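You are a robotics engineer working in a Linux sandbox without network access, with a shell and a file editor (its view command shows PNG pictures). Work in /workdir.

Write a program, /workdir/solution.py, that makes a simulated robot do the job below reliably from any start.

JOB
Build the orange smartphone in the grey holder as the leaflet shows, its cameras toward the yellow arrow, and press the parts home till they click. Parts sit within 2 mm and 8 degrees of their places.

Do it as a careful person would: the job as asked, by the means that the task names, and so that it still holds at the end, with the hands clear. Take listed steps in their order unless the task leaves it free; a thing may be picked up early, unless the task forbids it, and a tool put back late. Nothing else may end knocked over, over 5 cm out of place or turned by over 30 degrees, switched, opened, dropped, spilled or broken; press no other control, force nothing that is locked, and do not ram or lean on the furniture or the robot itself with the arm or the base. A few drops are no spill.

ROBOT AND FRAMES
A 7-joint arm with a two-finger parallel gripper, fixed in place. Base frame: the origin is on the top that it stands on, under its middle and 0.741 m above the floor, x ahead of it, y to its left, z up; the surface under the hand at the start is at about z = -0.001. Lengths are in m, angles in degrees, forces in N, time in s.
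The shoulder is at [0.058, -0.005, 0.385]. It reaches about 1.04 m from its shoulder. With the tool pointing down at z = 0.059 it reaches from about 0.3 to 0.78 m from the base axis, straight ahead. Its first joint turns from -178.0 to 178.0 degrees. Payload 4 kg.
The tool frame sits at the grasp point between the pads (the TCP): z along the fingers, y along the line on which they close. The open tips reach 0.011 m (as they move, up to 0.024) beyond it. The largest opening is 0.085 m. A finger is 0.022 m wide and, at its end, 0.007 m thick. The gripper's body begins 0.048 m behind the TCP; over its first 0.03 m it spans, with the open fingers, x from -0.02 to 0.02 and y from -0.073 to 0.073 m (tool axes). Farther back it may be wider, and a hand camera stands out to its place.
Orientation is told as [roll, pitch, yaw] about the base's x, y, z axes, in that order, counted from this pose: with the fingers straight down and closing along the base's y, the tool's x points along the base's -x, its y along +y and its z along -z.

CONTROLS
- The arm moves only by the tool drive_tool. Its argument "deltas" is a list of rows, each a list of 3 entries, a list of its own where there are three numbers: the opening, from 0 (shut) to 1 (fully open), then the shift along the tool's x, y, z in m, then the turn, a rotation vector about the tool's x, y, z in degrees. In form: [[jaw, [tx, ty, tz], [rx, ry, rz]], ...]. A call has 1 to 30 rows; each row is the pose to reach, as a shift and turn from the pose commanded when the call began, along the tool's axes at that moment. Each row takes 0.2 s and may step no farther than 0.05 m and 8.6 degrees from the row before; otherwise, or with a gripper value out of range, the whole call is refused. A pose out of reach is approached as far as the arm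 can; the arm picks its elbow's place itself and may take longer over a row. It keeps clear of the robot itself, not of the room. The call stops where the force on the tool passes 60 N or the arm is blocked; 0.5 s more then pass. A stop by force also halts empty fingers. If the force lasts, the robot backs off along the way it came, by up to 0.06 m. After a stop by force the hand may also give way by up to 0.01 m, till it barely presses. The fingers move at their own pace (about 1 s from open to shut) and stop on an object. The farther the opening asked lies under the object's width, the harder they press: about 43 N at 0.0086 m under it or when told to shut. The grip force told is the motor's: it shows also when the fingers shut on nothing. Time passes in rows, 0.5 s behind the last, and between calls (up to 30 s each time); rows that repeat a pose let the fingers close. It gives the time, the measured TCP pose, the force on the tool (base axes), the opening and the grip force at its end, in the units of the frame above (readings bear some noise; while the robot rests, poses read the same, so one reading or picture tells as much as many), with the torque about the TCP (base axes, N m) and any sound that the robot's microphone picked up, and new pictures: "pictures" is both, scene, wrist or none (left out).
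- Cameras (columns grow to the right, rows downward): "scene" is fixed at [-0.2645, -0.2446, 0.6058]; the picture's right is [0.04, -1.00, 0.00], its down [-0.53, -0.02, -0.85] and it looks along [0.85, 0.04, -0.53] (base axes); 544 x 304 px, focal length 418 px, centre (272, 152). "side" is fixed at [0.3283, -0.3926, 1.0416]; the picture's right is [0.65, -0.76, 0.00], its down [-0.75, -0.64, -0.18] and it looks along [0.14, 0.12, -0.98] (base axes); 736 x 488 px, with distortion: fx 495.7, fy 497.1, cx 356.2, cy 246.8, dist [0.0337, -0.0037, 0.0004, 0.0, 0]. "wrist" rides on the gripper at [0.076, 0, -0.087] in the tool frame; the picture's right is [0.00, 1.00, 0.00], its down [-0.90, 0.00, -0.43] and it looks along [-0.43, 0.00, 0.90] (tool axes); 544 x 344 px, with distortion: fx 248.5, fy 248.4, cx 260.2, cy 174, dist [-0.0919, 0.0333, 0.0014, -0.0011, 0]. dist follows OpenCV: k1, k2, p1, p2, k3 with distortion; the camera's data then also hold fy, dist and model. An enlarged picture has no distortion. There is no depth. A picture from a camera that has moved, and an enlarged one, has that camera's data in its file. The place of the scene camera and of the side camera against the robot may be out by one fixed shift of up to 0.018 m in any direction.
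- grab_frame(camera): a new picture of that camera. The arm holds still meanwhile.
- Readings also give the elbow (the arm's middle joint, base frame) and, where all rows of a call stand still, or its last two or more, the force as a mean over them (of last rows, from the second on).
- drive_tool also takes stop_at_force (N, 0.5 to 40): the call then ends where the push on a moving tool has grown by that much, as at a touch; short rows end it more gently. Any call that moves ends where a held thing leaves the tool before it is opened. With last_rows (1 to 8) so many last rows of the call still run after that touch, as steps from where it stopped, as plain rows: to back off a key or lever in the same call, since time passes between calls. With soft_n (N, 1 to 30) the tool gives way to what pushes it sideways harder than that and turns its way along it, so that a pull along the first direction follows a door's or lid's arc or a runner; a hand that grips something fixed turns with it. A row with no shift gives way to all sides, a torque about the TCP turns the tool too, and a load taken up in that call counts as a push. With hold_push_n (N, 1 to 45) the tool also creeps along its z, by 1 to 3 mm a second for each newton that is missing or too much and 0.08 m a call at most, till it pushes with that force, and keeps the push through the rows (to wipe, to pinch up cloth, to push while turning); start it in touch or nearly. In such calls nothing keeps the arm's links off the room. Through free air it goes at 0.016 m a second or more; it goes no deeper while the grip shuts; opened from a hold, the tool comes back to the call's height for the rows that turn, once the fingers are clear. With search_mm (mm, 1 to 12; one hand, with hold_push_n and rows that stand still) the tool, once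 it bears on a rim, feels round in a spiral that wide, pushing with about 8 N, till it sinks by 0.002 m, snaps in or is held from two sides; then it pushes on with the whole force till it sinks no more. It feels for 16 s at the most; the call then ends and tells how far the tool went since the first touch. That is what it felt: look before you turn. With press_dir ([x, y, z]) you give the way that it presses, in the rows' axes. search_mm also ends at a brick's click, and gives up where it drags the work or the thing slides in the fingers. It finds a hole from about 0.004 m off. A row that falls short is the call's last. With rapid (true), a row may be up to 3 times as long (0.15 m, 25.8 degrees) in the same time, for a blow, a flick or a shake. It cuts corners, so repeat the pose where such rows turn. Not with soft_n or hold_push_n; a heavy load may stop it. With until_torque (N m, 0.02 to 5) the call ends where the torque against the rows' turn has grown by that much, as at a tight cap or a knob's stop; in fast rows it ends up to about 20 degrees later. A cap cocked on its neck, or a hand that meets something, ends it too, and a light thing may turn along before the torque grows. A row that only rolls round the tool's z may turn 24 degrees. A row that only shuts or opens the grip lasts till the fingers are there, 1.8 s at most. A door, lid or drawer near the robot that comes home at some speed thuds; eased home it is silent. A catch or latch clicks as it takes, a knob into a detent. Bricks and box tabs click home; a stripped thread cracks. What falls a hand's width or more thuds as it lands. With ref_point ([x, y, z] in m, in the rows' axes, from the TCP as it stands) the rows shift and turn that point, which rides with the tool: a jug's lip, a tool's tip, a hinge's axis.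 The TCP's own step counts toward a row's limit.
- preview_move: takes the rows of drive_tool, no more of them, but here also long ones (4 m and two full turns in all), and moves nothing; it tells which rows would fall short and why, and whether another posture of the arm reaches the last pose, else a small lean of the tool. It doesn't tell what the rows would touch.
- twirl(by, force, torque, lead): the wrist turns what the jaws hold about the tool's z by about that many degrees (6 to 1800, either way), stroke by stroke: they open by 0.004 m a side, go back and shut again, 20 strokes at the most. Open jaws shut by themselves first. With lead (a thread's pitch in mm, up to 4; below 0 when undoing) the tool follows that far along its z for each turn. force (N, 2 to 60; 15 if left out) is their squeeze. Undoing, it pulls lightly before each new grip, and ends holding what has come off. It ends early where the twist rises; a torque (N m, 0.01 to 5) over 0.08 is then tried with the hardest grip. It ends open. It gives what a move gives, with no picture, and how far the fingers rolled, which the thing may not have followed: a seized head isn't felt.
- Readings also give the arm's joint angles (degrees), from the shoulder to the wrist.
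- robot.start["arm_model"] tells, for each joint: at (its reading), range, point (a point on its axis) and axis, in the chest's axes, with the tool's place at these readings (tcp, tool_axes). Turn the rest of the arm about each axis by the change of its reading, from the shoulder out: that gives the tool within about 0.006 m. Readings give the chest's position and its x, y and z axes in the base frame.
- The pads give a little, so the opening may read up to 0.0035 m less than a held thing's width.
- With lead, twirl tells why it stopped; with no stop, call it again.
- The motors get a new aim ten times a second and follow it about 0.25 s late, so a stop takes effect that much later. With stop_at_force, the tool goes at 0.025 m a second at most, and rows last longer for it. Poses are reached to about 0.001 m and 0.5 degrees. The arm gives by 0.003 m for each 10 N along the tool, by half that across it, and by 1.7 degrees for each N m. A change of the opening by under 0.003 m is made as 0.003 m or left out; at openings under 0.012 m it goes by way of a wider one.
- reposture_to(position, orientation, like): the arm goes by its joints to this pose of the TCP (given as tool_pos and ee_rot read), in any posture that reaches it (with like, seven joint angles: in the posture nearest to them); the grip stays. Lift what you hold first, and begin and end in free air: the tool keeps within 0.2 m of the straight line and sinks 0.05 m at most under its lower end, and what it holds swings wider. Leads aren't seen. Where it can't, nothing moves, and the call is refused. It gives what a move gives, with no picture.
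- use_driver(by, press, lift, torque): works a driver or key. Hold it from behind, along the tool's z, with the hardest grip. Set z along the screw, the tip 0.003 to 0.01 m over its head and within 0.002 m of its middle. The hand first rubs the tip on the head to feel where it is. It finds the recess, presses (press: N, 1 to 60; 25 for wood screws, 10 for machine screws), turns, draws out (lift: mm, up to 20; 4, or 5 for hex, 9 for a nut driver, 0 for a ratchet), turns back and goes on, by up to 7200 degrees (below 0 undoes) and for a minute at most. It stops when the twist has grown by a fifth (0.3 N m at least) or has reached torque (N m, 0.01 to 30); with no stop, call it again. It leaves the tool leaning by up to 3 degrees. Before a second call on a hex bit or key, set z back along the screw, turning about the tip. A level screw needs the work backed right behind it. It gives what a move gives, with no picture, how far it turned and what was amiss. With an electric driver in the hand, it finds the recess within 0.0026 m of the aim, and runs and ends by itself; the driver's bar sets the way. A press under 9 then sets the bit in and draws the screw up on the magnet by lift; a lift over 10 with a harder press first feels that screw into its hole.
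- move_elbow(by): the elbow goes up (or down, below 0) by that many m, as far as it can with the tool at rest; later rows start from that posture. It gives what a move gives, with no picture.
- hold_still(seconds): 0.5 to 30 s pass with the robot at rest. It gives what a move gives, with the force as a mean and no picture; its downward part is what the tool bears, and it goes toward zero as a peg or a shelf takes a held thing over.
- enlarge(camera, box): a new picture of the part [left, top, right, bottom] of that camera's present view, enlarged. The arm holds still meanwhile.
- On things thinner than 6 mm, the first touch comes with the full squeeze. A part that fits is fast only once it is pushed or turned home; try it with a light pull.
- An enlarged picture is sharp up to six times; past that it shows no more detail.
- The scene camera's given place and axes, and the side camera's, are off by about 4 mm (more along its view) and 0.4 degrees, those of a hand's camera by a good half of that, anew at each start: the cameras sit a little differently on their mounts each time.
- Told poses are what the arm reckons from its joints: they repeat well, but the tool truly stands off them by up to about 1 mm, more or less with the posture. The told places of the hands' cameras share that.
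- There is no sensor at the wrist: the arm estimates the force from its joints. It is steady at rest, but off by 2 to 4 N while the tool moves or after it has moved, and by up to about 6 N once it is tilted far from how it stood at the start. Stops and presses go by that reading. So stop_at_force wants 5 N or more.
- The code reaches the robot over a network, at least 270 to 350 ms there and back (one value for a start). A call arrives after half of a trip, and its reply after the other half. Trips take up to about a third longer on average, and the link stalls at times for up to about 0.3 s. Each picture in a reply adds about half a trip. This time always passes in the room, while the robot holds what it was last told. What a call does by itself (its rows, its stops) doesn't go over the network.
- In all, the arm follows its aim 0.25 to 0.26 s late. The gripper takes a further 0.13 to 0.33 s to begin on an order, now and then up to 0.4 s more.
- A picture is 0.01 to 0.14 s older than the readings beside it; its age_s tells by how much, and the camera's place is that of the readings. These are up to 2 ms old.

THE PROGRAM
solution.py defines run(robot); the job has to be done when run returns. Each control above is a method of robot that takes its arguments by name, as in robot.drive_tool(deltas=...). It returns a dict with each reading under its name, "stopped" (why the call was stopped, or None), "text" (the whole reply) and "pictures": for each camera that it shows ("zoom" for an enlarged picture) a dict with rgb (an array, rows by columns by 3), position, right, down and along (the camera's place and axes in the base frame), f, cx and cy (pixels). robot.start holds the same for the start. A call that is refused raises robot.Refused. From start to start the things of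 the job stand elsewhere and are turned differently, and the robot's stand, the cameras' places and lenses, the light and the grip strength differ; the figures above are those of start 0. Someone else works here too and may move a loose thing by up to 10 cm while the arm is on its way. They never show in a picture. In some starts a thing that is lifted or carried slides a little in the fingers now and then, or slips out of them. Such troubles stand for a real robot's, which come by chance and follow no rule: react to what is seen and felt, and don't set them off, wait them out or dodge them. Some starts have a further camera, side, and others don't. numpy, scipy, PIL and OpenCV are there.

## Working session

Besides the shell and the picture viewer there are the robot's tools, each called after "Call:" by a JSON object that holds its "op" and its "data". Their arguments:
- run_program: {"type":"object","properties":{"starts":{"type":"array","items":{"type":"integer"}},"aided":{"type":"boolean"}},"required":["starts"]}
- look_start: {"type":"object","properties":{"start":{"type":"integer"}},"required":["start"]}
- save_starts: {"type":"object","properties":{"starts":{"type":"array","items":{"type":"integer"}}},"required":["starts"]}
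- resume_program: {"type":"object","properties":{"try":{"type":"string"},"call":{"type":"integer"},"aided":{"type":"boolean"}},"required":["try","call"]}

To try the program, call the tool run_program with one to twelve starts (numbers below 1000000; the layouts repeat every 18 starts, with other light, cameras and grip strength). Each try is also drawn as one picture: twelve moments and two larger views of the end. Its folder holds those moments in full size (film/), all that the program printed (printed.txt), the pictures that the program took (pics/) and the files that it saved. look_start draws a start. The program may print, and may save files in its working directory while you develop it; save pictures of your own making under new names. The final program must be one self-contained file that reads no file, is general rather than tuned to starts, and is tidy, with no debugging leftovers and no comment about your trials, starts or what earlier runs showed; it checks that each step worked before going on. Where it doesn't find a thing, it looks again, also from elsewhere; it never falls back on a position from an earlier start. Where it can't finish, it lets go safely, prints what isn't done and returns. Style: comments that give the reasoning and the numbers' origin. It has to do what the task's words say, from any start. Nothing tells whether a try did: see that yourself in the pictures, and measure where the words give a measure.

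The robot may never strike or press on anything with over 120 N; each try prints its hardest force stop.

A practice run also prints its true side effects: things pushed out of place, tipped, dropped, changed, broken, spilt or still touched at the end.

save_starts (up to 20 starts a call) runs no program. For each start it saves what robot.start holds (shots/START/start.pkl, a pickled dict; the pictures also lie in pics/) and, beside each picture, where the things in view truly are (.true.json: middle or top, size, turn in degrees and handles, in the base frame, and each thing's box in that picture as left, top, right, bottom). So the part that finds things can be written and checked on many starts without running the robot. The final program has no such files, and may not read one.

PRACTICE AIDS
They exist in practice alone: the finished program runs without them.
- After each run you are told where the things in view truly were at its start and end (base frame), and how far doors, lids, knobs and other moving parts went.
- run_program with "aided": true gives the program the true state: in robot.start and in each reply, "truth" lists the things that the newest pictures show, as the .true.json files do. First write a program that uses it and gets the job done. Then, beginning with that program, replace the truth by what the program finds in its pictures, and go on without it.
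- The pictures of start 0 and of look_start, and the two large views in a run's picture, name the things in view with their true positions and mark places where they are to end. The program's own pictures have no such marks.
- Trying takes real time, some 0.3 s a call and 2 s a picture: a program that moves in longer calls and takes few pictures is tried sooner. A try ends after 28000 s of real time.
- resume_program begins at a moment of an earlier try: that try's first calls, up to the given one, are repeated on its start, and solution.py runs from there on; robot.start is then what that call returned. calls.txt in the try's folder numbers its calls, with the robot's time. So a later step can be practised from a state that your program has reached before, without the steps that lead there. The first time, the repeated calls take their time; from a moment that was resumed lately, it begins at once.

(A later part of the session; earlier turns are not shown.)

```bash
cd /workdir && cat src/3_vision.py
```

```text
# -------------------------------------------------------------------- vision


def told_pose(picture):
    T = pose(np.array(picture["position"]) * 1000)
    T[:3, :3] = Rotation.from_matrix(np.transpose([picture[k] for k in ("right", "down", "along")])).as_matrix()
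    return T


class View:
    """An undistorted picture, its camera's pose, and boxes (pose, low, high) that hide things in it."""

    def __init__(self, picture, T=None, boxes=()):
        rgb, self.f = np.ascontiguousarray(picture["rgb"]), picture["f"]
        self.centre = np.array([picture["cx"], picture["cy"]]) - 0.5
        if picture.get("dist") is not None:
            K = np.array([[self.f, 0, self.centre[0]], [0, self.f, self.centre[1]], [0, 0, 1]])
            lens = K.copy()
            lens[1, 1] = picture.get("fy", self.f)
            rgb = cv2.undistort(rgb, lens, np.array(picture["dist"], float), None, K)
        self.rgb = cv2.GaussianBlur(rgb.astype(np.float32), (0, 0), 0.7)
        self.shape = np.array(rgb.shape[1::-1])
        self.T = told_pose(picture) if T is None else T
        self.boxes = list(boxes)

    def pixels(self, points):
        q = (points - self.T[:3, 3]) @ self.T[:3, :3]
        return self.centre + self.f * q[..., :2] / np.maximum(q[..., 2:], 1)

    def sample(self, pixels):
        return cv2.remap(self.rgb, np.clip(pixels, -9, 9999).astype(np.float32), None, cv2.INTER_CUBIC,
                         borderMode=cv2.BORDER_REPLICATE)

    def slide(self, T, z):
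        """Moves a pose along the line of sight to the height z."""
        ray = T[:3, 3] - self.T[:3, 3]
        return pose(ray * (z - T[2, 3]) / ray[2]) @ T

    def grain(self, point):
        """The size of a pixel at a point."""
        return max((point - self.T[:3, 3]) @ self.T[:3, 2], 1) / self.f

    def shows(self, points):
        pixels = self.pixels(points)
        seen = ((pixels > 3) & (pixels < self.shape - 4)).all(-1)
        for T, low, high in self.boxes:
            eye = carry(inv(T), self.T[:3, 3])
            ray = carry(inv(T), points) - eye + 1e-9
            a, b = (low - eye) / ray, (high - eye) / ray
            enter, leave = np.minimum(a, b).max(-1), np.maximum(a, b).min(-1)
            seen &= (enter > leave) | (enter > 1) | (leave < 0)
        return seen


def edges_of(model, T, eye):
    """The model's edge points and normals, in its own axes, as they show from `eye`."""
    e = model.edges
    toward = ((carry(inv(T), eye)[:2] - e[:, :2]) * e[:, 2:4]).sum(1) > 0
    return np.c_[e[:, :2], np.where(toward, e[:, 4], e[:, 5])], np.c_[e[:, 2:4], np.zeros(len(e))]


class Match:
    """The picture's edges within `reach` pixels of where a model at T would have them."""

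    def __init__(self, view, model, T, reach):
        points, normals = edges_of(model, T, view.T[:3, 3])
        seen = view.shows(carry(T, points)) & (model.widths > 3 * view.grain(T[:3, 3]))
        self.count, self.points, self.across = seen.sum(), points[seen], np.zeros((0, 2))
        self.found = self.weight = np.zeros(0)
        known, side = model.steps[seen].any(1), np.argmax(np.c_[normals, -normals][seen], 1)
        # Many things have a like outline, so the pattern inside has to agree as well; if there is none, every side.
        self.kinds = (known, ~known) if len(model.faces) > 1 else [side == k for k in set(side)]
        if not self.count:
            return
        normals, steps = normals[seen], model.steps[seen]
        at = view.pixels(carry(T, self.points))
        along = view.pixels(carry(T, self.points + 0.1 * np.cross(normals, (0, 0, 1)))) - at
        along /= norm(along, axis=1)[:, None]
        across = along[:, ::-1] * (1, -1)
        outward = view.pixels(carry(T, self.points + 0.1 * normals)) - at
        self.across = across * np.sign((outward * across).sum(1))[:, None]
        s = np.arange(-reach - 1.5, reach + 1.6, 0.5)
        line = at[:, None] + s[:, None] * self.across[:, None]
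        profile = sum(view.sample(line + k * along[:, None]) for k in (-1.2, 0, 1.2)) / 3
        slope, s = profile[:, 4:] - profile[:, :-4], s[3:-3]
        power = np.where(known[:, None], (slope * steps[:, None]).sum(2), norm(slope, axis=2))
        before, here, after = power[:, :-2], power[:, 1:-1], power[:, 2:]
        peaks = np.where((here >= before) & (here >= after) & (here > 6), here, 0)  # grain stays under 6
        best = np.arange(self.count), np.argmax(np.sqrt(peaks) * np.exp(-0.5 * (s / reach) ** 2), 1)
        a, b, c = before[best], here[best], after[best]
        offset = s[best[1]] + np.clip(0.25 * (a - c) / np.minimum(a - 2 * b + c, -1e-6), -0.25, 0.25)
        self.found = (at * self.across).sum(1) + offset
        # Rims are bevelled and catch the light, so printed edges count for more.
        self.weight = (peaks[best] > 0) * np.where(known, 1.0, 0.25)

    def misses(self, view, T):
        return (view.pixels(carry(T, self.points)) * self.across).sum(1) - self.found


def adjust(sights, spread, reaches):
    """Robust least squares on edges.

    sights(x) lists (view, model, pose) for the unknowns x, which lie within about `spread`
    of zero. Returns x and, for each sight, the share of its visible edges that agree.
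    """
    x, stiffness = np.zeros(len(spread)), 1 / np.square(spread)
    for reach in reaches:
        matches = [Match(*sight, reach) for sight in sights(x)]

        def misses(values):
            return np.concatenate([m.misses(view, T) for m, (view, _, T) in zip(matches, sights(values))])

        r, weight = misses(x), np.concatenate([m.weight for m in matches])
        J = np.stack([(misses(x + e) - r) * 1e3 for e in 1e-3 * np.eye(len(x))], 1)
        d = np.zeros(len(x))
        for k in range(6):
            w = weight / (1 + ((r + J @ d) / max(0.7, reach / (1 + k))) ** 2) ** 2 / 0.4 ** 2
            d = -np.linalg.solve((J.T * w) @ J + np.diag(stiffness), (J.T * w) @ r + stiffness * x)
        x += d
    shares = []
    for m, (view, _, T) in zip(matches, sights(x)):
        slack = 1 + np.where(m.weight < 1, 0.2, 0.03) / view.grain(T[:3, 3])
        agree = (m.weight > 0) & (abs(m.misses(view, T)) < slack)
        worst = sorted(agree[kind].mean() for kind in m.kinds if kind.sum() >= 4)[:2]
        shares.append(np.sqrt(worst[0] * worst[-1]) if worst else 0.0)
    return x, shares


def fit(model, views, T, spread, off=0.8):
    """Refines a pose that is right to about `off` mm; returns it and the least share of agreeing edges."""
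    def sights(x):
        moved = T @ pose(x[:3], x[3:6])
        # Each further picture's told place is good to 0.15 mm against the first one's.
        shifts = np.vstack([np.zeros(3), x[6:].reshape(-1, 3)])
        return [(view, model, pose(shift) @ moved) for view, shift in zip(views, shifts)]

    reach = np.clip(off / min(view.grain(T[:3, 3]) for view in views), 3, 24)
    x, shares = adjust(sights, [*spread] + [0.15] * (3 * len(views) - 3), np.geomspace(reach, 2, 4))
    return T @ pose(x[:3], x[3:6]), min(shares)


def hue(rgb):
    """Colour without brightness, and brightness, both on a log scale."""
    logs = np.log(np.maximum(rgb, 0) + 15)
    return logs - logs.mean(-1, keepdims=True), logs.mean(-1)


def likeness(view, model, T):
    """How well the colours inside the outline agree with the model's, from 0 to 1."""
    points, index = model.patches
    points = carry(T, points)
    seen = view.shows(points)
    if seen.mean() < 0.25:
        return 0.0
    index = index[seen]
    tint, light = hue(view.sample(view.pixels(points[seen])[None])[0])
    tint0, light0 = hue(model.blurred(round(1.2 * view.grain(T[:3, 3]), 1))[seen])
    weight = 1 / np.sqrt(np.bincount(index)[index])
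    gain = np.clip(np.average(light - light0, weights=weight), -0.7, 0.6)  # from deep shade to glare
    miss = (norm(tint - tint0, axis=1) / (0.25 + 0.3 * norm(tint0, axis=1))) ** 4 + ((light - light0 - gain) / 0.55) ** 4
    return np.average(1 / (1 + miss), weights=weight)


@dataclass
class Sighting:
    score: float
    T: np.ndarray
    shape: Model


def lattice(T, n, cell, z=0.0):
    """A square grid of points that reaches n cells from a pose's origin."""
    ticks = np.arange(-n, n + 1) * cell
    return carry(T, np.dstack([*np.meshgrid(ticks, ticks), np.full((len(ticks),) * 2, z)]))


def laid_flat(view, points, cell):
    """The picture laid onto a grid of points, on a log scale."""
    over = int(np.clip(round(cell / view.grain(points.mean((0, 1)))), 1, 3))
    flat = view.sample(cv2.resize(view.pixels(points), None, fx=over, fy=over))
    flat = cv2.resize(flat, points.shape[1::-1], interpolation=cv2.INTER_AREA)
    return cv2.GaussianBlur(np.log(np.maximum(flat, 0) + 25), (0, 0), 0.6)


def edge_directions(view, points, cell):
    """The doubled direction of the picture's edges at a grid of points."""
    flat = laid_flat(view, points, cell)
    gx, gy = (cv2.Sobel(flat, -1, *order, scale=1 / 8) for order in ((1, 0), (0, 1)))
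    xx, yy, xy = (gx * gx).sum(2), (gy * gy).sum(2), (gx * gy).sum(2)
    return (np.dstack([xx - yy, 2 * xy]) * (view.shows(points) / (xx + yy + 0.06 ** 2))[..., None]).astype(np.float32)


def spot(view, model, guess, radius, swing=180.0, spread=(2, 2, 0.5, 0.1, 0.1, 5)):
    """Sightings of a model within `radius` and `swing` of a guess, in the guess's plane, best first.

    Edge directions propose places whatever lies behind; fitted edges and colours then score them.
    A wide search is made on a coarse grid first.
    """
    eye, top, coarse = view.T[:3, 3], np.median(model.edges[:, 5]), radius > 30
    size = np.sqrt(model.size.prod())
    cell = max(size / 30 + 0.4 if coarse else size / 45, 0.25, 0.8 * view.grain(guess[:3, 3]))
    half = int(norm(model.size) / 2 / cell) + 3
    n = int(radius / cell) + half
    ticks = np.arange(-n, n + 1) * cell
    field = edge_directions(view, lattice(guess, n, cell, top), cell)
    swing = min(swing, 180 / model.folds) if model.folds else 0
    yaws = np.linspace(-swing, swing, 2 * int(np.radians(swing) * half / 1.7 + 1) + 1) if swing > 3 else [0]
    scores = []
    for yaw in yaws:
        turn = level(yaw=yaw)
        edge, normal = (carry(turn, v[model.widths > 2 * cell]) for v in edges_of(model, guess @ turn, eye))
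        ray = carry(inv(guess), eye) - edge
        edge = edge + ray * (top - edge[:, 2:]) / ray[:, 2:]
        column, row = np.clip(np.round(edge[:, :2] / cell).astype(int) + half, 0, 2 * half).T
        pattern = np.zeros((2 * half + 1, 2 * half + 1, 2), np.float32)
        np.add.at(pattern, (row, column), np.c_[normal[:, 0] ** 2 - normal[:, 1] ** 2, 2 * normal[:, 0] * normal[:, 1]])
        scores.append(cv2.matchTemplate(field, pattern / len(edge), cv2.TM_CCORR))
    scores = np.array(scores)
    best, ranked = scores.max(0), []
    peaks = np.argwhere((best > 0.15) & (best == cv2.dilate(best, np.ones((5, 5)))))
    for r, c in sorted(peaks, key=lambda peak: -best[tuple(peak)])[:25]:
        # Edges hardly tell a thing from itself turned end for end; its colours do.
        for reverse in (0, 180) if swing == 180 else (0,):
            T = guess @ level(ticks[c + half], ticks[r + half], 0, yaws[scores[:, r, c].argmax()] + reverse)
            ranked.append(Sighting(best[r, c] * likeness(view, model, T), T, model))
    sightings = []
    for candidate in sorted(ranked, key=lambda s: -s.score)[:3]:
        if candidate.score > 0.08 and coarse:
            sightings += spot(view, model, candidate.T, min(3 * cell, 30), 8, spread)[:1]
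        elif candidate.score > 0.08 and not any(s.score > 0.9 for s in sightings):
            T, share = fit(model, [view], candidate.T, spread, 2 * cell)
            sightings.append(Sighting(share * likeness(view, model, T), T, model))
    return sorted(sightings, key=lambda s: -s.score)


def blobs(view, part, middle, half):
    """Poses of patches that stand out from what is round them and could be the part, seen from any side."""
    cell = max(part.size.min() / 15, 1)
    points = lattice(middle, int(half / cell), cell)
    flat = np.clip((laid_flat(view, points, cell) - 3.1) * 100, 0, 255).astype(np.uint8)
    odd = (norm(flat - cv2.medianBlur(flat, 45).astype(float), axis=2) > 45) & view.shows(points)
    odd = cv2.morphologyEx(odd.astype(np.uint8), cv2.MORPH_OPEN, np.ones((3, 3)))  # drops thin shadows
    _, _, sizes, centres = cv2.connectedComponentsWithStats(odd)
    return [pose(points[round(row), round(column)] - middle[:3, 3]) @ middle
            for (column, row), area in zip(centres[1:], sizes[1:, cv2.CC_STAT_AREA] * cell ** 2)
            if 0.7 * part.size.min() * part.height < area < 3 * part.size.prod()]


def face_forward(view, part, shape, T):
    """The pose of a part that stands on a side, turned so that its face looks along +y."""
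    if carry(inv(T), view.T[:3, 3])[1] < 0:
        T = T @ level(yaw=180)
    quarter = 90 * (shape.height != part.size[1])
    upright = [T @ pose((0, -part.height / 2, shape.height / 2), (-90, 0, 0)) @ level(yaw=quarter + half) for half in (0, 180)]
    face, back = (max(likeness(view, side, P) for P in upright) for side in (part, part.overturned[0]))
    return T @ level(yaw=180 * (back > face))
```

```bash
cd /workdir && cat src/4_arm.py
```

```text
# ------------------------------------------------------------------- the arm

OPEN, PAD = 85.0, 11.0  # the widest opening, and half a finger's width
GIVE = 2.3  # N for each mm that the hand is sent on past a touch


def fingertip(opening):
    """How far the tips reach beyond the TCP; they swing on links 57.5 mm long, and give when pressed together."""
    return np.sqrt(57.5 ** 2 - (opening / 2 - 5.5) ** 2) - 33.4 - 0.3 * (opening < 1)


def line(A, B, step=40.0, turn=8.0):
    """Poses from A (left out) to B, one for each row."""
    shift, turning = B[:3, 3] - A[:3, 3], turn_of(inv(A) @ B)
    n = int(max(norm(shift) / step, norm(turning) / turn)) + 1
    return [pose(shift * k / n) @ A @ pose(turn=turning * k / n) for k in range(1, n + 1)]


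def raised(T, by):
    return level(z=by) @ T


class Arm:
    """Moves the tool and takes pictures with the wrist camera."""

    def __init__(self, robot):
        self.robot, self.jaw, self.clicks = robot, OPEN, 0
        start = robot.start
        self.read(start)
        self.lens = start["pictures"]["wrist"]
        self.mount = inv(self.T) @ told_pose(self.lens)
        joints = (np.array(start["arm_model"]["point"]) @ start["chest axes"] + start["chest position"]) * 1000
        self.shoulder = np.append(joints[0, :2], joints[1, 2])
        self.links = norm(np.diff([joints[1], joints[3], joints[5], self.T[:3, 3]], axis=0), axis=1)
        upper, fore, _ = self.links
        # The wrist's distance from the shoulder with the elbow almost folded, and almost straight.
        bends = np.radians([start["arm_model"]["range"][3][1] - 1, 16])
        self.spans = np.sqrt(upper ** 2 + fore ** 2 + 2 * upper * fore * np.cos(bends))

    def read(self, reply):
        self.T = pose(np.array(reply["tool_pos"]) * 1000)
        self.T[:3, :3] = Rotation.from_euler("xyz", reply["ee_rot"], degrees=True).as_matrix() @ DOWN[:3, :3]
        self.opening, self.stopped = reply["opening"] * 1000, reply["stopped"]
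        self.joints, self.force = np.array(reply["joint angles"]), np.array(reply["contact_force"])
        self.clicks += any(sound in str(reply.get("heard")) for sound in ("snap", "click"))

    def command(self, control, may_stop=False, **arguments):
        try:
            self.read(getattr(self.robot, control)(**arguments))
        except self.robot.Refused as refusal:
            raise Trouble(f"the robot refused: {refusal}") from refusal
        if self.stopped and not may_stop:
            raise Trouble(f"the arm {self.stopped}")

    def holds(self):
        return self.opening > self.jaw + 1.2

    def wrist(self, T):
        return carry(T, (0, 0, -self.links[2])) - self.shoulder

    def heading(self, T):
        """The yaw at which the last joint is in the middle of its range (the camera faces outward)."""
        x, y, _ = self.wrist(T)
        return np.degrees(np.arctan2(y, x)) + 180

    def twist(self, T):
        return wrap(yaw_of(T) - self.heading(T))

    def leeway(self, T):
        """How far a pose is within reach."""
        span = norm(self.wrist(T))
        return min(span - self.spans[0], self.spans[1] - span)

    def bend(self, T):
        """How far the wrist is bent in a pose, with the elbow up."""
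        (upper, fore, _), wrist = self.links, self.wrist(T)
        span = norm(wrist)
        slope = np.arcsin(wrist[2] / span) - np.arccos(min((span ** 2 + fore ** 2 - upper ** 2) / (2 * span * fore), 1))
        return np.degrees(np.arccos(np.append(wrist[:2] / norm(wrist[:2]) * np.cos(slope), np.sin(slope)) @ T[:3, 2]))

    def within_reach(self, T):
        wrist = self.wrist(T)
        radius = np.clip(norm(wrist[:2]), *np.sqrt(np.maximum(self.spans ** 2 - wrist[2] ** 2, 0)))
        return level(*wrist[:2] * (radius / norm(wrist[:2]) - 1)) @ T

    def upright(self, x, y, z, twist=0.0):
        return level(x, y, z, self.heading(level(x, y) @ DOWN) + twist) @ DOWN

    def drive(self, poses, rest=3, **options):
        """Rows count from the measured pose, so that a call that fell short does not mislead the next.

        The arm lags behind its aim, so the last pose is held for `rest` more rows before it is read.
        """
        steps = [inv(self.T) @ T for T in poses + poses[-1:] * rest]
        rows = [[self.jaw / OPEN, (S[:3, 3] / 1000).tolist(), turn_of(S).tolist()] for S in steps]
        self.command("drive_tool", bool(options), deltas=rows, **options)

    def is_at(self, T, slack):
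        miss = inv(self.T) @ T
        return norm(miss[:3, 3]) < slack and norm(turn_of(miss)) < slack / 2

    def follow(self, poses):
        """Drives along a path through free air; returns whether the arm kept to it."""
        for k in range(0, len(poses), 25):
            path = [self.T] + line(self.T, poses[k], 48, 8.5) + poses[k + 1:k + 25]
            self.drive(path[1:])
            if norm(self.force) > 13:  # twice what the estimate may be off by
                back = path[np.argmin([norm((T - self.T)[:3, 3]) for T in path[1:]])::-1][:4]
                self.drive(line(self.T, back[0]) + back[1:])
                raise Trouble("the hand met something")
            if not self.is_at(path[-1], 12):
                return False
        return True

    def move(self, T, step=40.0):
        for _ in range(3):
            self.follow(line(self.T, T, step))
            if self.is_at(T, 2.5):
                return
        raise Trouble("the arm does not get to its aim")

    def rise(self, by):
        self.drive(line(self.T, raised(self.T, by), 10))

    def grip(self, opening):
        self.jaw = float(np.clip(opening, 0, OPEN))
        self.drive([self.T], rest=0)

    def travel(self, goal, height):
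        """Goes up, across at `height` and down to the goal, turning the way that the last joint allows."""
        A, B = (self.within_reach(raised(T, max(height - T[2, 3], 0))) for T in (self.T, goal))
        wound = self.joints[4] + self.joints[6]
        twist = wound + wrap(self.twist(A) - wound)
        turning = self.heading(B) - self.heading(A) + self.twist(B) - twist
        leans = [turn_of(level(yaw=-yaw_of(T)) @ T @ DOWN) for T in (A, B)]
        change = leans[1] - leans[0]
        way = np.linspace(0, 1, int(max(apart(A, B) / 30, (abs(turning) + min(norm(change), 15)) / 8)) + 2)
        shares = [(t, t) for t in way]
        if norm(change) > 15:  # a leaning hand sweeps wide, so the way is made at the least lean
            least = np.clip(-leans[0] @ change / (change @ change), 0, 1)
            lean = np.linspace(0, 1, int(norm(change) / 6) + 2)
            shares = [(0, s) for s in lean[lean < least]] + [(t, least) for t in way] + [(1, s) for s in lean[lean > least]]
        across = [self.within_reach(level(*A[:3, 3] * (1 - t) + B[:3, 3] * t, yaw_of(A) + turning * t)
                                    @ pose(turn=leans[0] * (1 - s) + leans[1] * s) @ DOWN) for t, s in shares]
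        path = [T for ends in zip([self.T, A] + across, [A] + across) for T in line(*ends, turn=8.4)]
        # The elbow and the wrist drift round over many moves; they are put back while the hand is empty.
        if not self.follow(path) or not self.holds() and (abs(self.joints[2]) > 40 or abs(self.joints[4]) > 100):
            self.reposture(self.within_reach(raised(B, 50)))
        if not self.is_at(goal, 2.5):
            self.move(goal)

    def reposture(self, T):
        if self.T[2, 3] < T[2, 3] - 5:
            self.follow(line(self.T, self.within_reach(raised(self.T, T[2, 3] - self.T[2, 3]))))
        angles = Rotation.from_matrix((T @ DOWN)[:3, :3]).as_euler("xyz", degrees=True)
        self.command("reposture_to", position=(T[:3, 3] / 1000).tolist(), orientation=angles.tolist(),
                     like=[self.heading(T) - 180, 45, 0, 95, 0, 40, self.twist(T)])

    def jog(self, goal, points, slack, entry=(0, 0, 0)):
        """One try at bringing points that ride with the tool within `slack` (x, y, z) of their goal.

        The arm ignores steps under a millimetre, and after a larger one it lands some 0.25 mm long
        or short. So it backs out along `entry`, steps to and fro along each axis that is still off,
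        and comes back. Returns whether it had to.
        """
        here = carry(self.T, points)
        misses = carry(goal, points) - here
        move, middle = misses.mean(0), here.mean(0)
        off = abs(move) > slack
        askew = (abs(misses - move) > np.maximum(slack, 0.2)).any()
        if not (askew or off.any()):
            return False
        move *= off * np.where(abs(move) > 0.9, 1, 0.7)  # small misses are partly chance
        there = pose(middle + move, askew * 0.8 * turn_of(goal @ inv(self.T))) @ pose(-middle) @ self.T
        if askew or off[:2].any():
            outside = pose(entry) @ there
            aside = pose(1.6 * off) @ outside @ level(yaw=1.2 * askew)
            path = [outside] * bool(np.any(entry)) + line(pose(entry) @ self.T, aside) + [aside, outside, outside]
        else:
            path = [raised(there, 1.6)] * 2
        self.drive(path + [there])
        return True

    def settle(self, goal, points, slack, entry=(0, 0, 0)):
        for k in range(12):
            if not self.jog(goal, points, np.multiply(slack, 1 + k / 10), entry):
                return

    def touch(self, depth, force=6.0):
        """Sinks slowly until something bears; returns whether it did."""
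        self.drive(line(self.T, raised(self.T, -depth), max(1.0, depth / 29)), rest=0, stop_at_force=force)
        return bool(self.stopped)

    def fingers(self):
        """Boxes round the pads, their backs and their links."""
        half, tip, boxes = self.opening / 2, fingertip(self.opening), []
        for T in (self.T, self.T @ level(yaw=180)):
            boxes += [(T, np.array([-12, half - 0.2, tip - 40]), np.array([12, half + 8, tip + 0.5])),
                      (T, np.array([-9, half + 6, tip - 40]), np.array([9, half + 17, tip - 4])),
                      (T, np.array([-20, max(half - 6, min(half, 9)), -80]), np.array([20, half + 50, tip - 38]))]
        return boxes

    def look(self, points=None):
        """A picture of the given points, as large as it gets, or of the whole view."""
        camera, size = self.T @ self.mount, np.array(self.lens["rgb"].shape[1::-1])
        low, high = np.zeros(2), size
        if points is not None:
            q = carry(inv(camera), points)
            pixels = (self.lens["cx"], self.lens["cy"]) + self.lens["f"] * q[:, :2] / np.maximum(q[:, 2:], 1)
            low, high = np.clip([pixels.min(0), pixels.max(0)], 0, size)
        extent = size * max(((high - low) / size).max(), 1 / 6)
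        corner = np.clip((low + high - extent) / 2, 0, size - extent)
        reply = self.robot.enlarge(camera="wrist", box=[int(v) for v in (*corner, *(corner + extent))])
        return View(reply["pictures"]["zoom"], camera, self.fingers())
```

```bash
cd /workdir && cat src/5_bench.py
```

```text
# ----------------------------------------------------------------- the bench

MAT, STAND = 3.8, 7.0  # a mat's thickness, and the height of the stands that carry the parts on it
SURVEY = 310.0  # the TCP's height for looking round, above the leaflets
CARRY = 72.0  # the TCP's height above the table on the way, clear of the finished phone
SURE = 0.7  # sightings that score more are hardly ever of another thing
TILE = 130.0  # so much of the table shows the smallest part well enough in one picture
FLAT = (2, 2, 0.01, 0.1, 0.1, 5)  # how far off the pose of a level thing at a known height may be
AFAR = (4, 4, 1.5, 0.1, 0.1, 5)  # the same for a level thing seen from high up, whose size tells little of its height
FREE = (6, 6, 6, 8, 8, 5)  # the same for a thing that lies anyhow
# Points on the outside of the hand and its camera, and of the wrist behind them, in the tool's axes.
HULL = np.array([(105, 0, -95), (80, 25, -85), (80, -25, -85), (-40, 0, -90), (45, 0, -150), (-45, 0, -150)]
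                + [(0, side * y, z) for side in (1, -1) for y, z in ((45, -20), (70, -55), (45, -150))])
WRIST = np.array([(0, y, z) for y in (-55, 55) for z in (-230, -310, -390)])
# What a wide view shows at a pixel: bare table; that or the kit's mats; that or anything that they surround.
BARE, FLOORING, LOW = range(3)


class Bench:
    """Finds things, and keeps track of where they are and where there is room."""

    def __init__(self, robot, arm):
        self.robot, self.arm = robot, arm
        self.at = {}  # the latest pose of each thing whose place is known
        self.last = {}  # where each lost part was last
        self.shapes = {}  # the shape that each part shows
        self.stands = {}  # boxes round the stands that parts were taken from
        self.mirages = []  # (part, pose) where a closer look did not find it
        self.overviews = []  # (wide view, its three masks)
        self.table = 0.0

    def shape(self, part):
        return self.shapes.get(part, part)

    def note(self, part, shape, T):
        """The kit is laid out the way round that it goes in, so of like turns the one nearest to the holder's is taken."""
        askew = yaw_of(T) - yaw_of(self.at[HOLDER])
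        self.at[part] = T @ level(yaw=(wrap(askew, 360 / shape.folds) if shape.folds else 0) - askew)
        self.shapes[part] = shape

    def lose(self, part, T):
        self.at.pop(part, None)
        self.last[part] = T

    def find_holder(self):
        """The fixed cameras suggest where the holder is and the hand's camera confirms it."""
        def suggestions():
            for camera in sorted(set(self.robot.start["pictures"]) - {"wrist"}):
                view = View(self.robot.grab_frame(camera=camera)["pictures"][camera])
                yield from (s.T for s in spot(view, HOLDER, level(450, 0, self.table), 850)[:2] if s.score > 0.3)
            for bearing, distance in itertools.product((0, -40, 40, -80, 80), (400, 650)):
                yield level(yaw=bearing) @ level(distance, 0, self.table)

        for guess in suggestions():
            for sighting in spot(self.oversee(guess[:3, 3]), HOLDER, guess, 250, spread=(5, 5, 10, 0.1, 0.1, 5)):
                if sighting.score > 0.5:
                    self.at[HOLDER], self.table = flattened(sighting.T), sighting.T[2, 3]
                    return
        raise Trouble("the holder is not in sight")

    def oversee(self, point):
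        """Takes a wide view from high above a point, or from as near to that as the arm gets."""
        arm = self.arm
        out = point[:2] - arm.shoulder[:2]
        place = arm.shoulder[:2] + out * np.clip(norm(out), 300, 670) / norm(out)
        arm.jaw = 0
        arm.travel(arm.upright(*place, SURVEY, np.copysign(90, arm.joints[6])), SURVEY)
        view = arm.look()
        # The table is the commonest colour with little red in it; the mats have still less.
        tint = hue(cv2.blur(view.rgb, (3, 3)))[0]
        cool = tint[(tint[..., 0] < -0.1) & (tint[..., 1] > tint[..., 2] + 0.08)]
        table = np.median(cool, axis=0) if len(cool) else np.array([-0.3, 0.2, 0.1])
        bare = (norm(tint - table, axis=2) < 0.11).astype(np.uint8)
        plain = cv2.morphologyEx(bare | (tint[..., 0] < table[0]), cv2.MORPH_OPEN, np.ones((5, 5)))
        masks = cv2.medianBlur(bare, 3), cv2.morphologyEx(plain, cv2.MORPH_CLOSE, np.ones((19, 19))), binary_fill_holes(plain)
        self.overviews.append((view, masks))
        return view

    def tiles(self, near, half):
        """Enlarged pictures of the table round the holder, outward from `near`, each with the pose of its middle."""
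        tiles = carry(self.at[HOLDER], [(x * TILE, y * TILE, 0) for x in range(-3, 4) for y in (-2, -1, 0, 1)])
        tiles = [near] + [t for t in tiles if norm(t[:2] - near[:2]) > 30]
        while tiles:
            # The hand stays where it is for as long as that gives a good view of some tile.
            offsets = abs(carry(inv(self.arm.T), tiles))
            handy = (offsets[:, 0] < 55) & (offsets[:, 1] < 210) & (self.arm.T[2, 3] > SURVEY - 10)
            k = np.argmin(norm(tiles - near, axis=1) - 1000 * handy)
            tile = tiles.pop(k)
            if not handy[k]:
                self.oversee(tile)
            middle = level(*tile[:2], self.table + 6, yaw_of(self.arm.T))
            yield self.arm.look(carry(middle, [(x, y, 0) for x in (-half, half) for y in (-half, half)])), middle

    def survey(self, parts):
        """Looks over the table until each of the parts has been seen clearly."""
        best = dict.fromkeys(sorted(parts, key=lambda part: -part.size.prod()), 0.45)
        half = TILE / 2 + 20 + 0.7 * min(part.size.max() for part in parts)
        for view, middle in self.tiles(self.at[HOLDER][:3, 3], half):
            for part in [part for part in best if best[part] < SURE]:
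                for sighting in spot(view, part, middle, half + 15, spread=AFAR):
                    T, credit = flattened(sighting.T), self.credit(part, part, sighting.T)
                    score = credit * sighting.score * view.shows(carry(T, part.patches[0])).mean()
                    if 0.35 < score < SURE and best[part] < SURE:
                        close = self.arm.look(carry(T, part.corners(16)))
                        score = credit * max([s.score * close.shows(carry(s.T, part.patches[0])).mean()
                                              for s in spot(close, part, T, 5, 8, AFAR)], default=0)
                    if score > best[part]:
                        best[part] = score
                        self.note(part, part, view.slide(T, np.clip(T[2, 3], self.table, self.table + MAT + STAND)))
            if min(best.values()) >= SURE:
                return

    def credit(self, part, shape, T):
        """How far a sighting is to be believed, going by where it is."""
        point = T[None, :3, 3]
        if shape is part:
            likely = self.seen_against(point, LOW).max() > 0  # and not on a leaflet
        else:
            likely = self.seen_against(point, FLOORING).max() > 0 or apart(T, self.at[HOLDER]) < 100
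        # A face of another thing may look like the part, above all like its plain back.
        twin = any(norm(carry(P, (face.x, face.y, 0))[:2] - T[:2, 3]) < 4 and 0.35 < face.w * face.h / shape.size.prod() < 2
                   for thing, P in self.at.items() if thing is not part
                   for face in (thing.faces[:1] if shape is part and thing is not HOLDER else thing.faces))
        misled = sum(p is part and apart(T, P) < 5 for p, P in self.mirages)
        return likely * 0.55 ** twin * 0.85 ** misled

    def search(self, part):
        """Finds a lost part, however it lies. What might be it is enlarged and read, outward from where it was."""
        near, half = self.last.get(part, self.at[HOLDER]), TILE / 2 + 12 + 0.7 * part.size.max()
        best, read = Sighting(0.4, None, None), []
        for k, (view, middle) in enumerate(self.tiles(near[:3, 3], half)):
            on_holder = apart(middle, self.at[HOLDER]) < half + 60
            hints = [s.T for z in (0, BED)[:1 + on_holder] for shape in [part] + part.overturned
                     for s in spot(view, shape, raised(middle, z), half + 15, spread=AFAR)
                     if s.score > (0.25 if shape is part else 0.45) and self.credit(part, shape, self.land(view, s.T)) > 0.6]
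            hints += [T for T in blobs(view, part, middle, half) if apart(T, self.at[HOLDER]) > 30
                      and self.credit(part, part.overturned[0], self.land(view, T)) > 0.6 and self.vacant(T[:3, 3], 2, HOLDER)]
            for T in [self.land(view, T) for T in hints]:
                if best.score < 0.65 and not any(apart(T, P) < 6 for P in read):
                    read.append(T)
                    close = self.arm.look(carry(T, part.corners(16)))
                    for sighting in self.readings(part, close, T, 6 + part.size.max() / 8):
                        P = self.land(close, flattened(sighting.T))
                        score = sighting.score * self.credit(part, sighting.shape, P) * (1 - apart(P, near) / 2000)
                        if score > best.score:
                            best = Sighting(score, P, sighting.shape)
            if best.score > (0.65 if k < 4 else 0.55):
                break
        if best.T is None:
            raise Trouble(f"the {part.name} is not in sight")
        self.note(part, part, best.T)  # how it lies is left to a closer look

    def land(self, view, T):
        """Moves a pose along the line of sight onto whatever is known to be there."""
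        ray = [view.slide(T, self.table + z) for z in range(36, 1, -2)]
        return next((P for P in ray if self.overlap(P[None, :3, 3], None) > 0), ray[-1])

    def readings(self, part, view, T, radius):
        """How a part may lie within `radius` of T, going by one picture; the likeliest way comes first."""
        low = flattened(self.land(view, T))
        heights = {3 * round(z / 3) for z in (T[2, 3], low[2, 3], self.table + MAT + STAND)}
        flat = [view.slide(flattened(T), z) for z in heights]
        leaning = [raised(low, 4) @ level(yaw=yaw) @ pose(turn=(0, tilt, 0)) for yaw in range(0, 360, 45)
                   for tilt in (20, 40, 58) if np.sin(np.radians(tilt)) * part.size.min() < BED]
        found = []
        # A plain shape also fits the outline of the part face up, so it has to fit much better.
        for shapes, guesses, weight in (([part], flat + [T] * int(tilt_of(T) > 3), 1), ([part], leaning, 0.9),
                                        (part.overturned, flat, 0.8)):
            if not any(s.score > SURE for s in found):
                found += [Sighting(s.score * weight, s.T, shape) for shape in shapes for guess in guesses
                          for s in spot(view, shape, guess, radius, spread=FREE)[:1]]
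        return sorted((s for s in found if s.score > 0.4), key=lambda s: -s.score)

    def examine(self, part):
        """Measures a loose part from close by, however it lies and whatever it lies on; returns the view."""
        arm, T = self.arm, self.at[part]
        self.lose(part, T)
        view = arm.look(carry(T, part.corners(16)))
        found = self.readings(part, view, T, 16)
        if not found:
            self.mirages.append((part, T))
            raise Trouble(f"the {part.name} is not where it was")
        T, shape = found[0].T, found[0].shape
        if shape is part and tilt_of(T) > 10 and part.size.max() < 30:
            # In one picture a small thing's tilt looks like its mirror image; a second picture tells them apart.
            here = arm.T
            arm.move(arm.within_reach(pose(45 * flattened(here)[:3, 0]) @ here))
            views = [view, arm.look(carry(T, part.corners(16)))]
            arm.move(here)
            T = max((fit(part, views, s.T, FREE, 2) for s in found[:8] if s.shape is part), key=lambda f: f[1])[0]
        # The tilt of a small thing is uncertain: it counts only if it lifts a corner noticeably.
        if np.ptp(carry(T, shape.corners())[::2, 2]) < 1.5 or tilt_of(T) < 1.5 or shape is not part:
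            T = flattened(fit(shape, [view], flattened(T), (3, 3, 3, 0.1, 0.1, 3))[0])
        self.note(part, shape, T)
        if not shape.folds and tilt_of(T) > 10:  # a round part is taken across its level diameter
            self.at[part] = T @ level(yaw=np.degrees(np.arctan2(T[2, 1], T[2, 0])))
        if shape in part.overturned[1:]:
            self.at[part] = face_forward(view, part, shape, T)
        return view

    def overlap(self, points, but):
        """How far points would have to rise to be clear of all things but one; -inf if none is under them."""
        boxes = [(self.at[HOLDER], low, high) for low, high in HOLDER_BOXES] + list(self.stands.values()) + [
            self.shape(thing).box(T, 0.3) for thing, T in self.at.items() if thing not in (HOLDER, but)]
        depths, span = [-np.inf], norm(np.ptp(points, axis=0)) + 110
        for T, low, high in boxes:
            if norm(T[:2, 3] - points[0, :2]) < span:
                q = carry(inv(T), points)
                q = q[((q[:, :2] > low[:2]) & (q[:, :2] < high[:2])).all(1)]
                sunk = T is self.at.get(FRAME) and np.max([face.depth(q) for face in FRAME.faces[2:]], 0) > 1
                depths += list(high[2] - (RIM - FLOOR) * sunk - q[:, 2])
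        return max(depths)

    def vacant(self, points, margin, *but):
        """Whether points, seen from above, are `margin` clear of all known things but some."""
        return np.all([(abs(carry(inv(flattened(T)), points)[..., :2]) > self.shape(thing).size / 2 + margin).any(-1)
                       for thing, T in self.at.items() if thing not in but], 0)

    def seen_against(self, points, layer):
        """For each wide view, 1 where it shows a point against that layer, -1 against anything else, 0 if not at all."""
        votes = []
        for view, masks in self.overviews:
            column, row = np.moveaxis(np.clip(view.pixels(points), 0, view.shape - 1).round().astype(int), -1, 0)
            votes.append(view.shows(points) * (2 * masks[layer][row, column].astype(int) - 1))
        return np.array(votes)

    def bare(self, points, but=None):
        return (self.seen_against(points, BARE).sum(0) > 0) & self.vacant(points, 3, but)

    def doubts(self, T):
        """How many points of the hand would be where the camera has not seen through to the table."""
        return (self.seen_against(carry(T, HULL), LOW).max(0) < 1).sum()

    def roomy(self, T, but):
        """Whether a hand that leans far has only low things under it, and only flooring where it comes close."""
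        points = carry(T, np.vstack([HULL, WRIST]))
        below, heights = points * (1, 1, 0) + (0, 0, self.table), points[:, 2] - self.table
        return (((self.seen_against(below, LOW).max(0) > 0) | (heights > 280))
                & ((self.seen_against(below, FLOORING).max(0) > 0) | (heights > 50))
                & (self.bare(below, but) | (heights > MAT + STAND + 10))).all()
```

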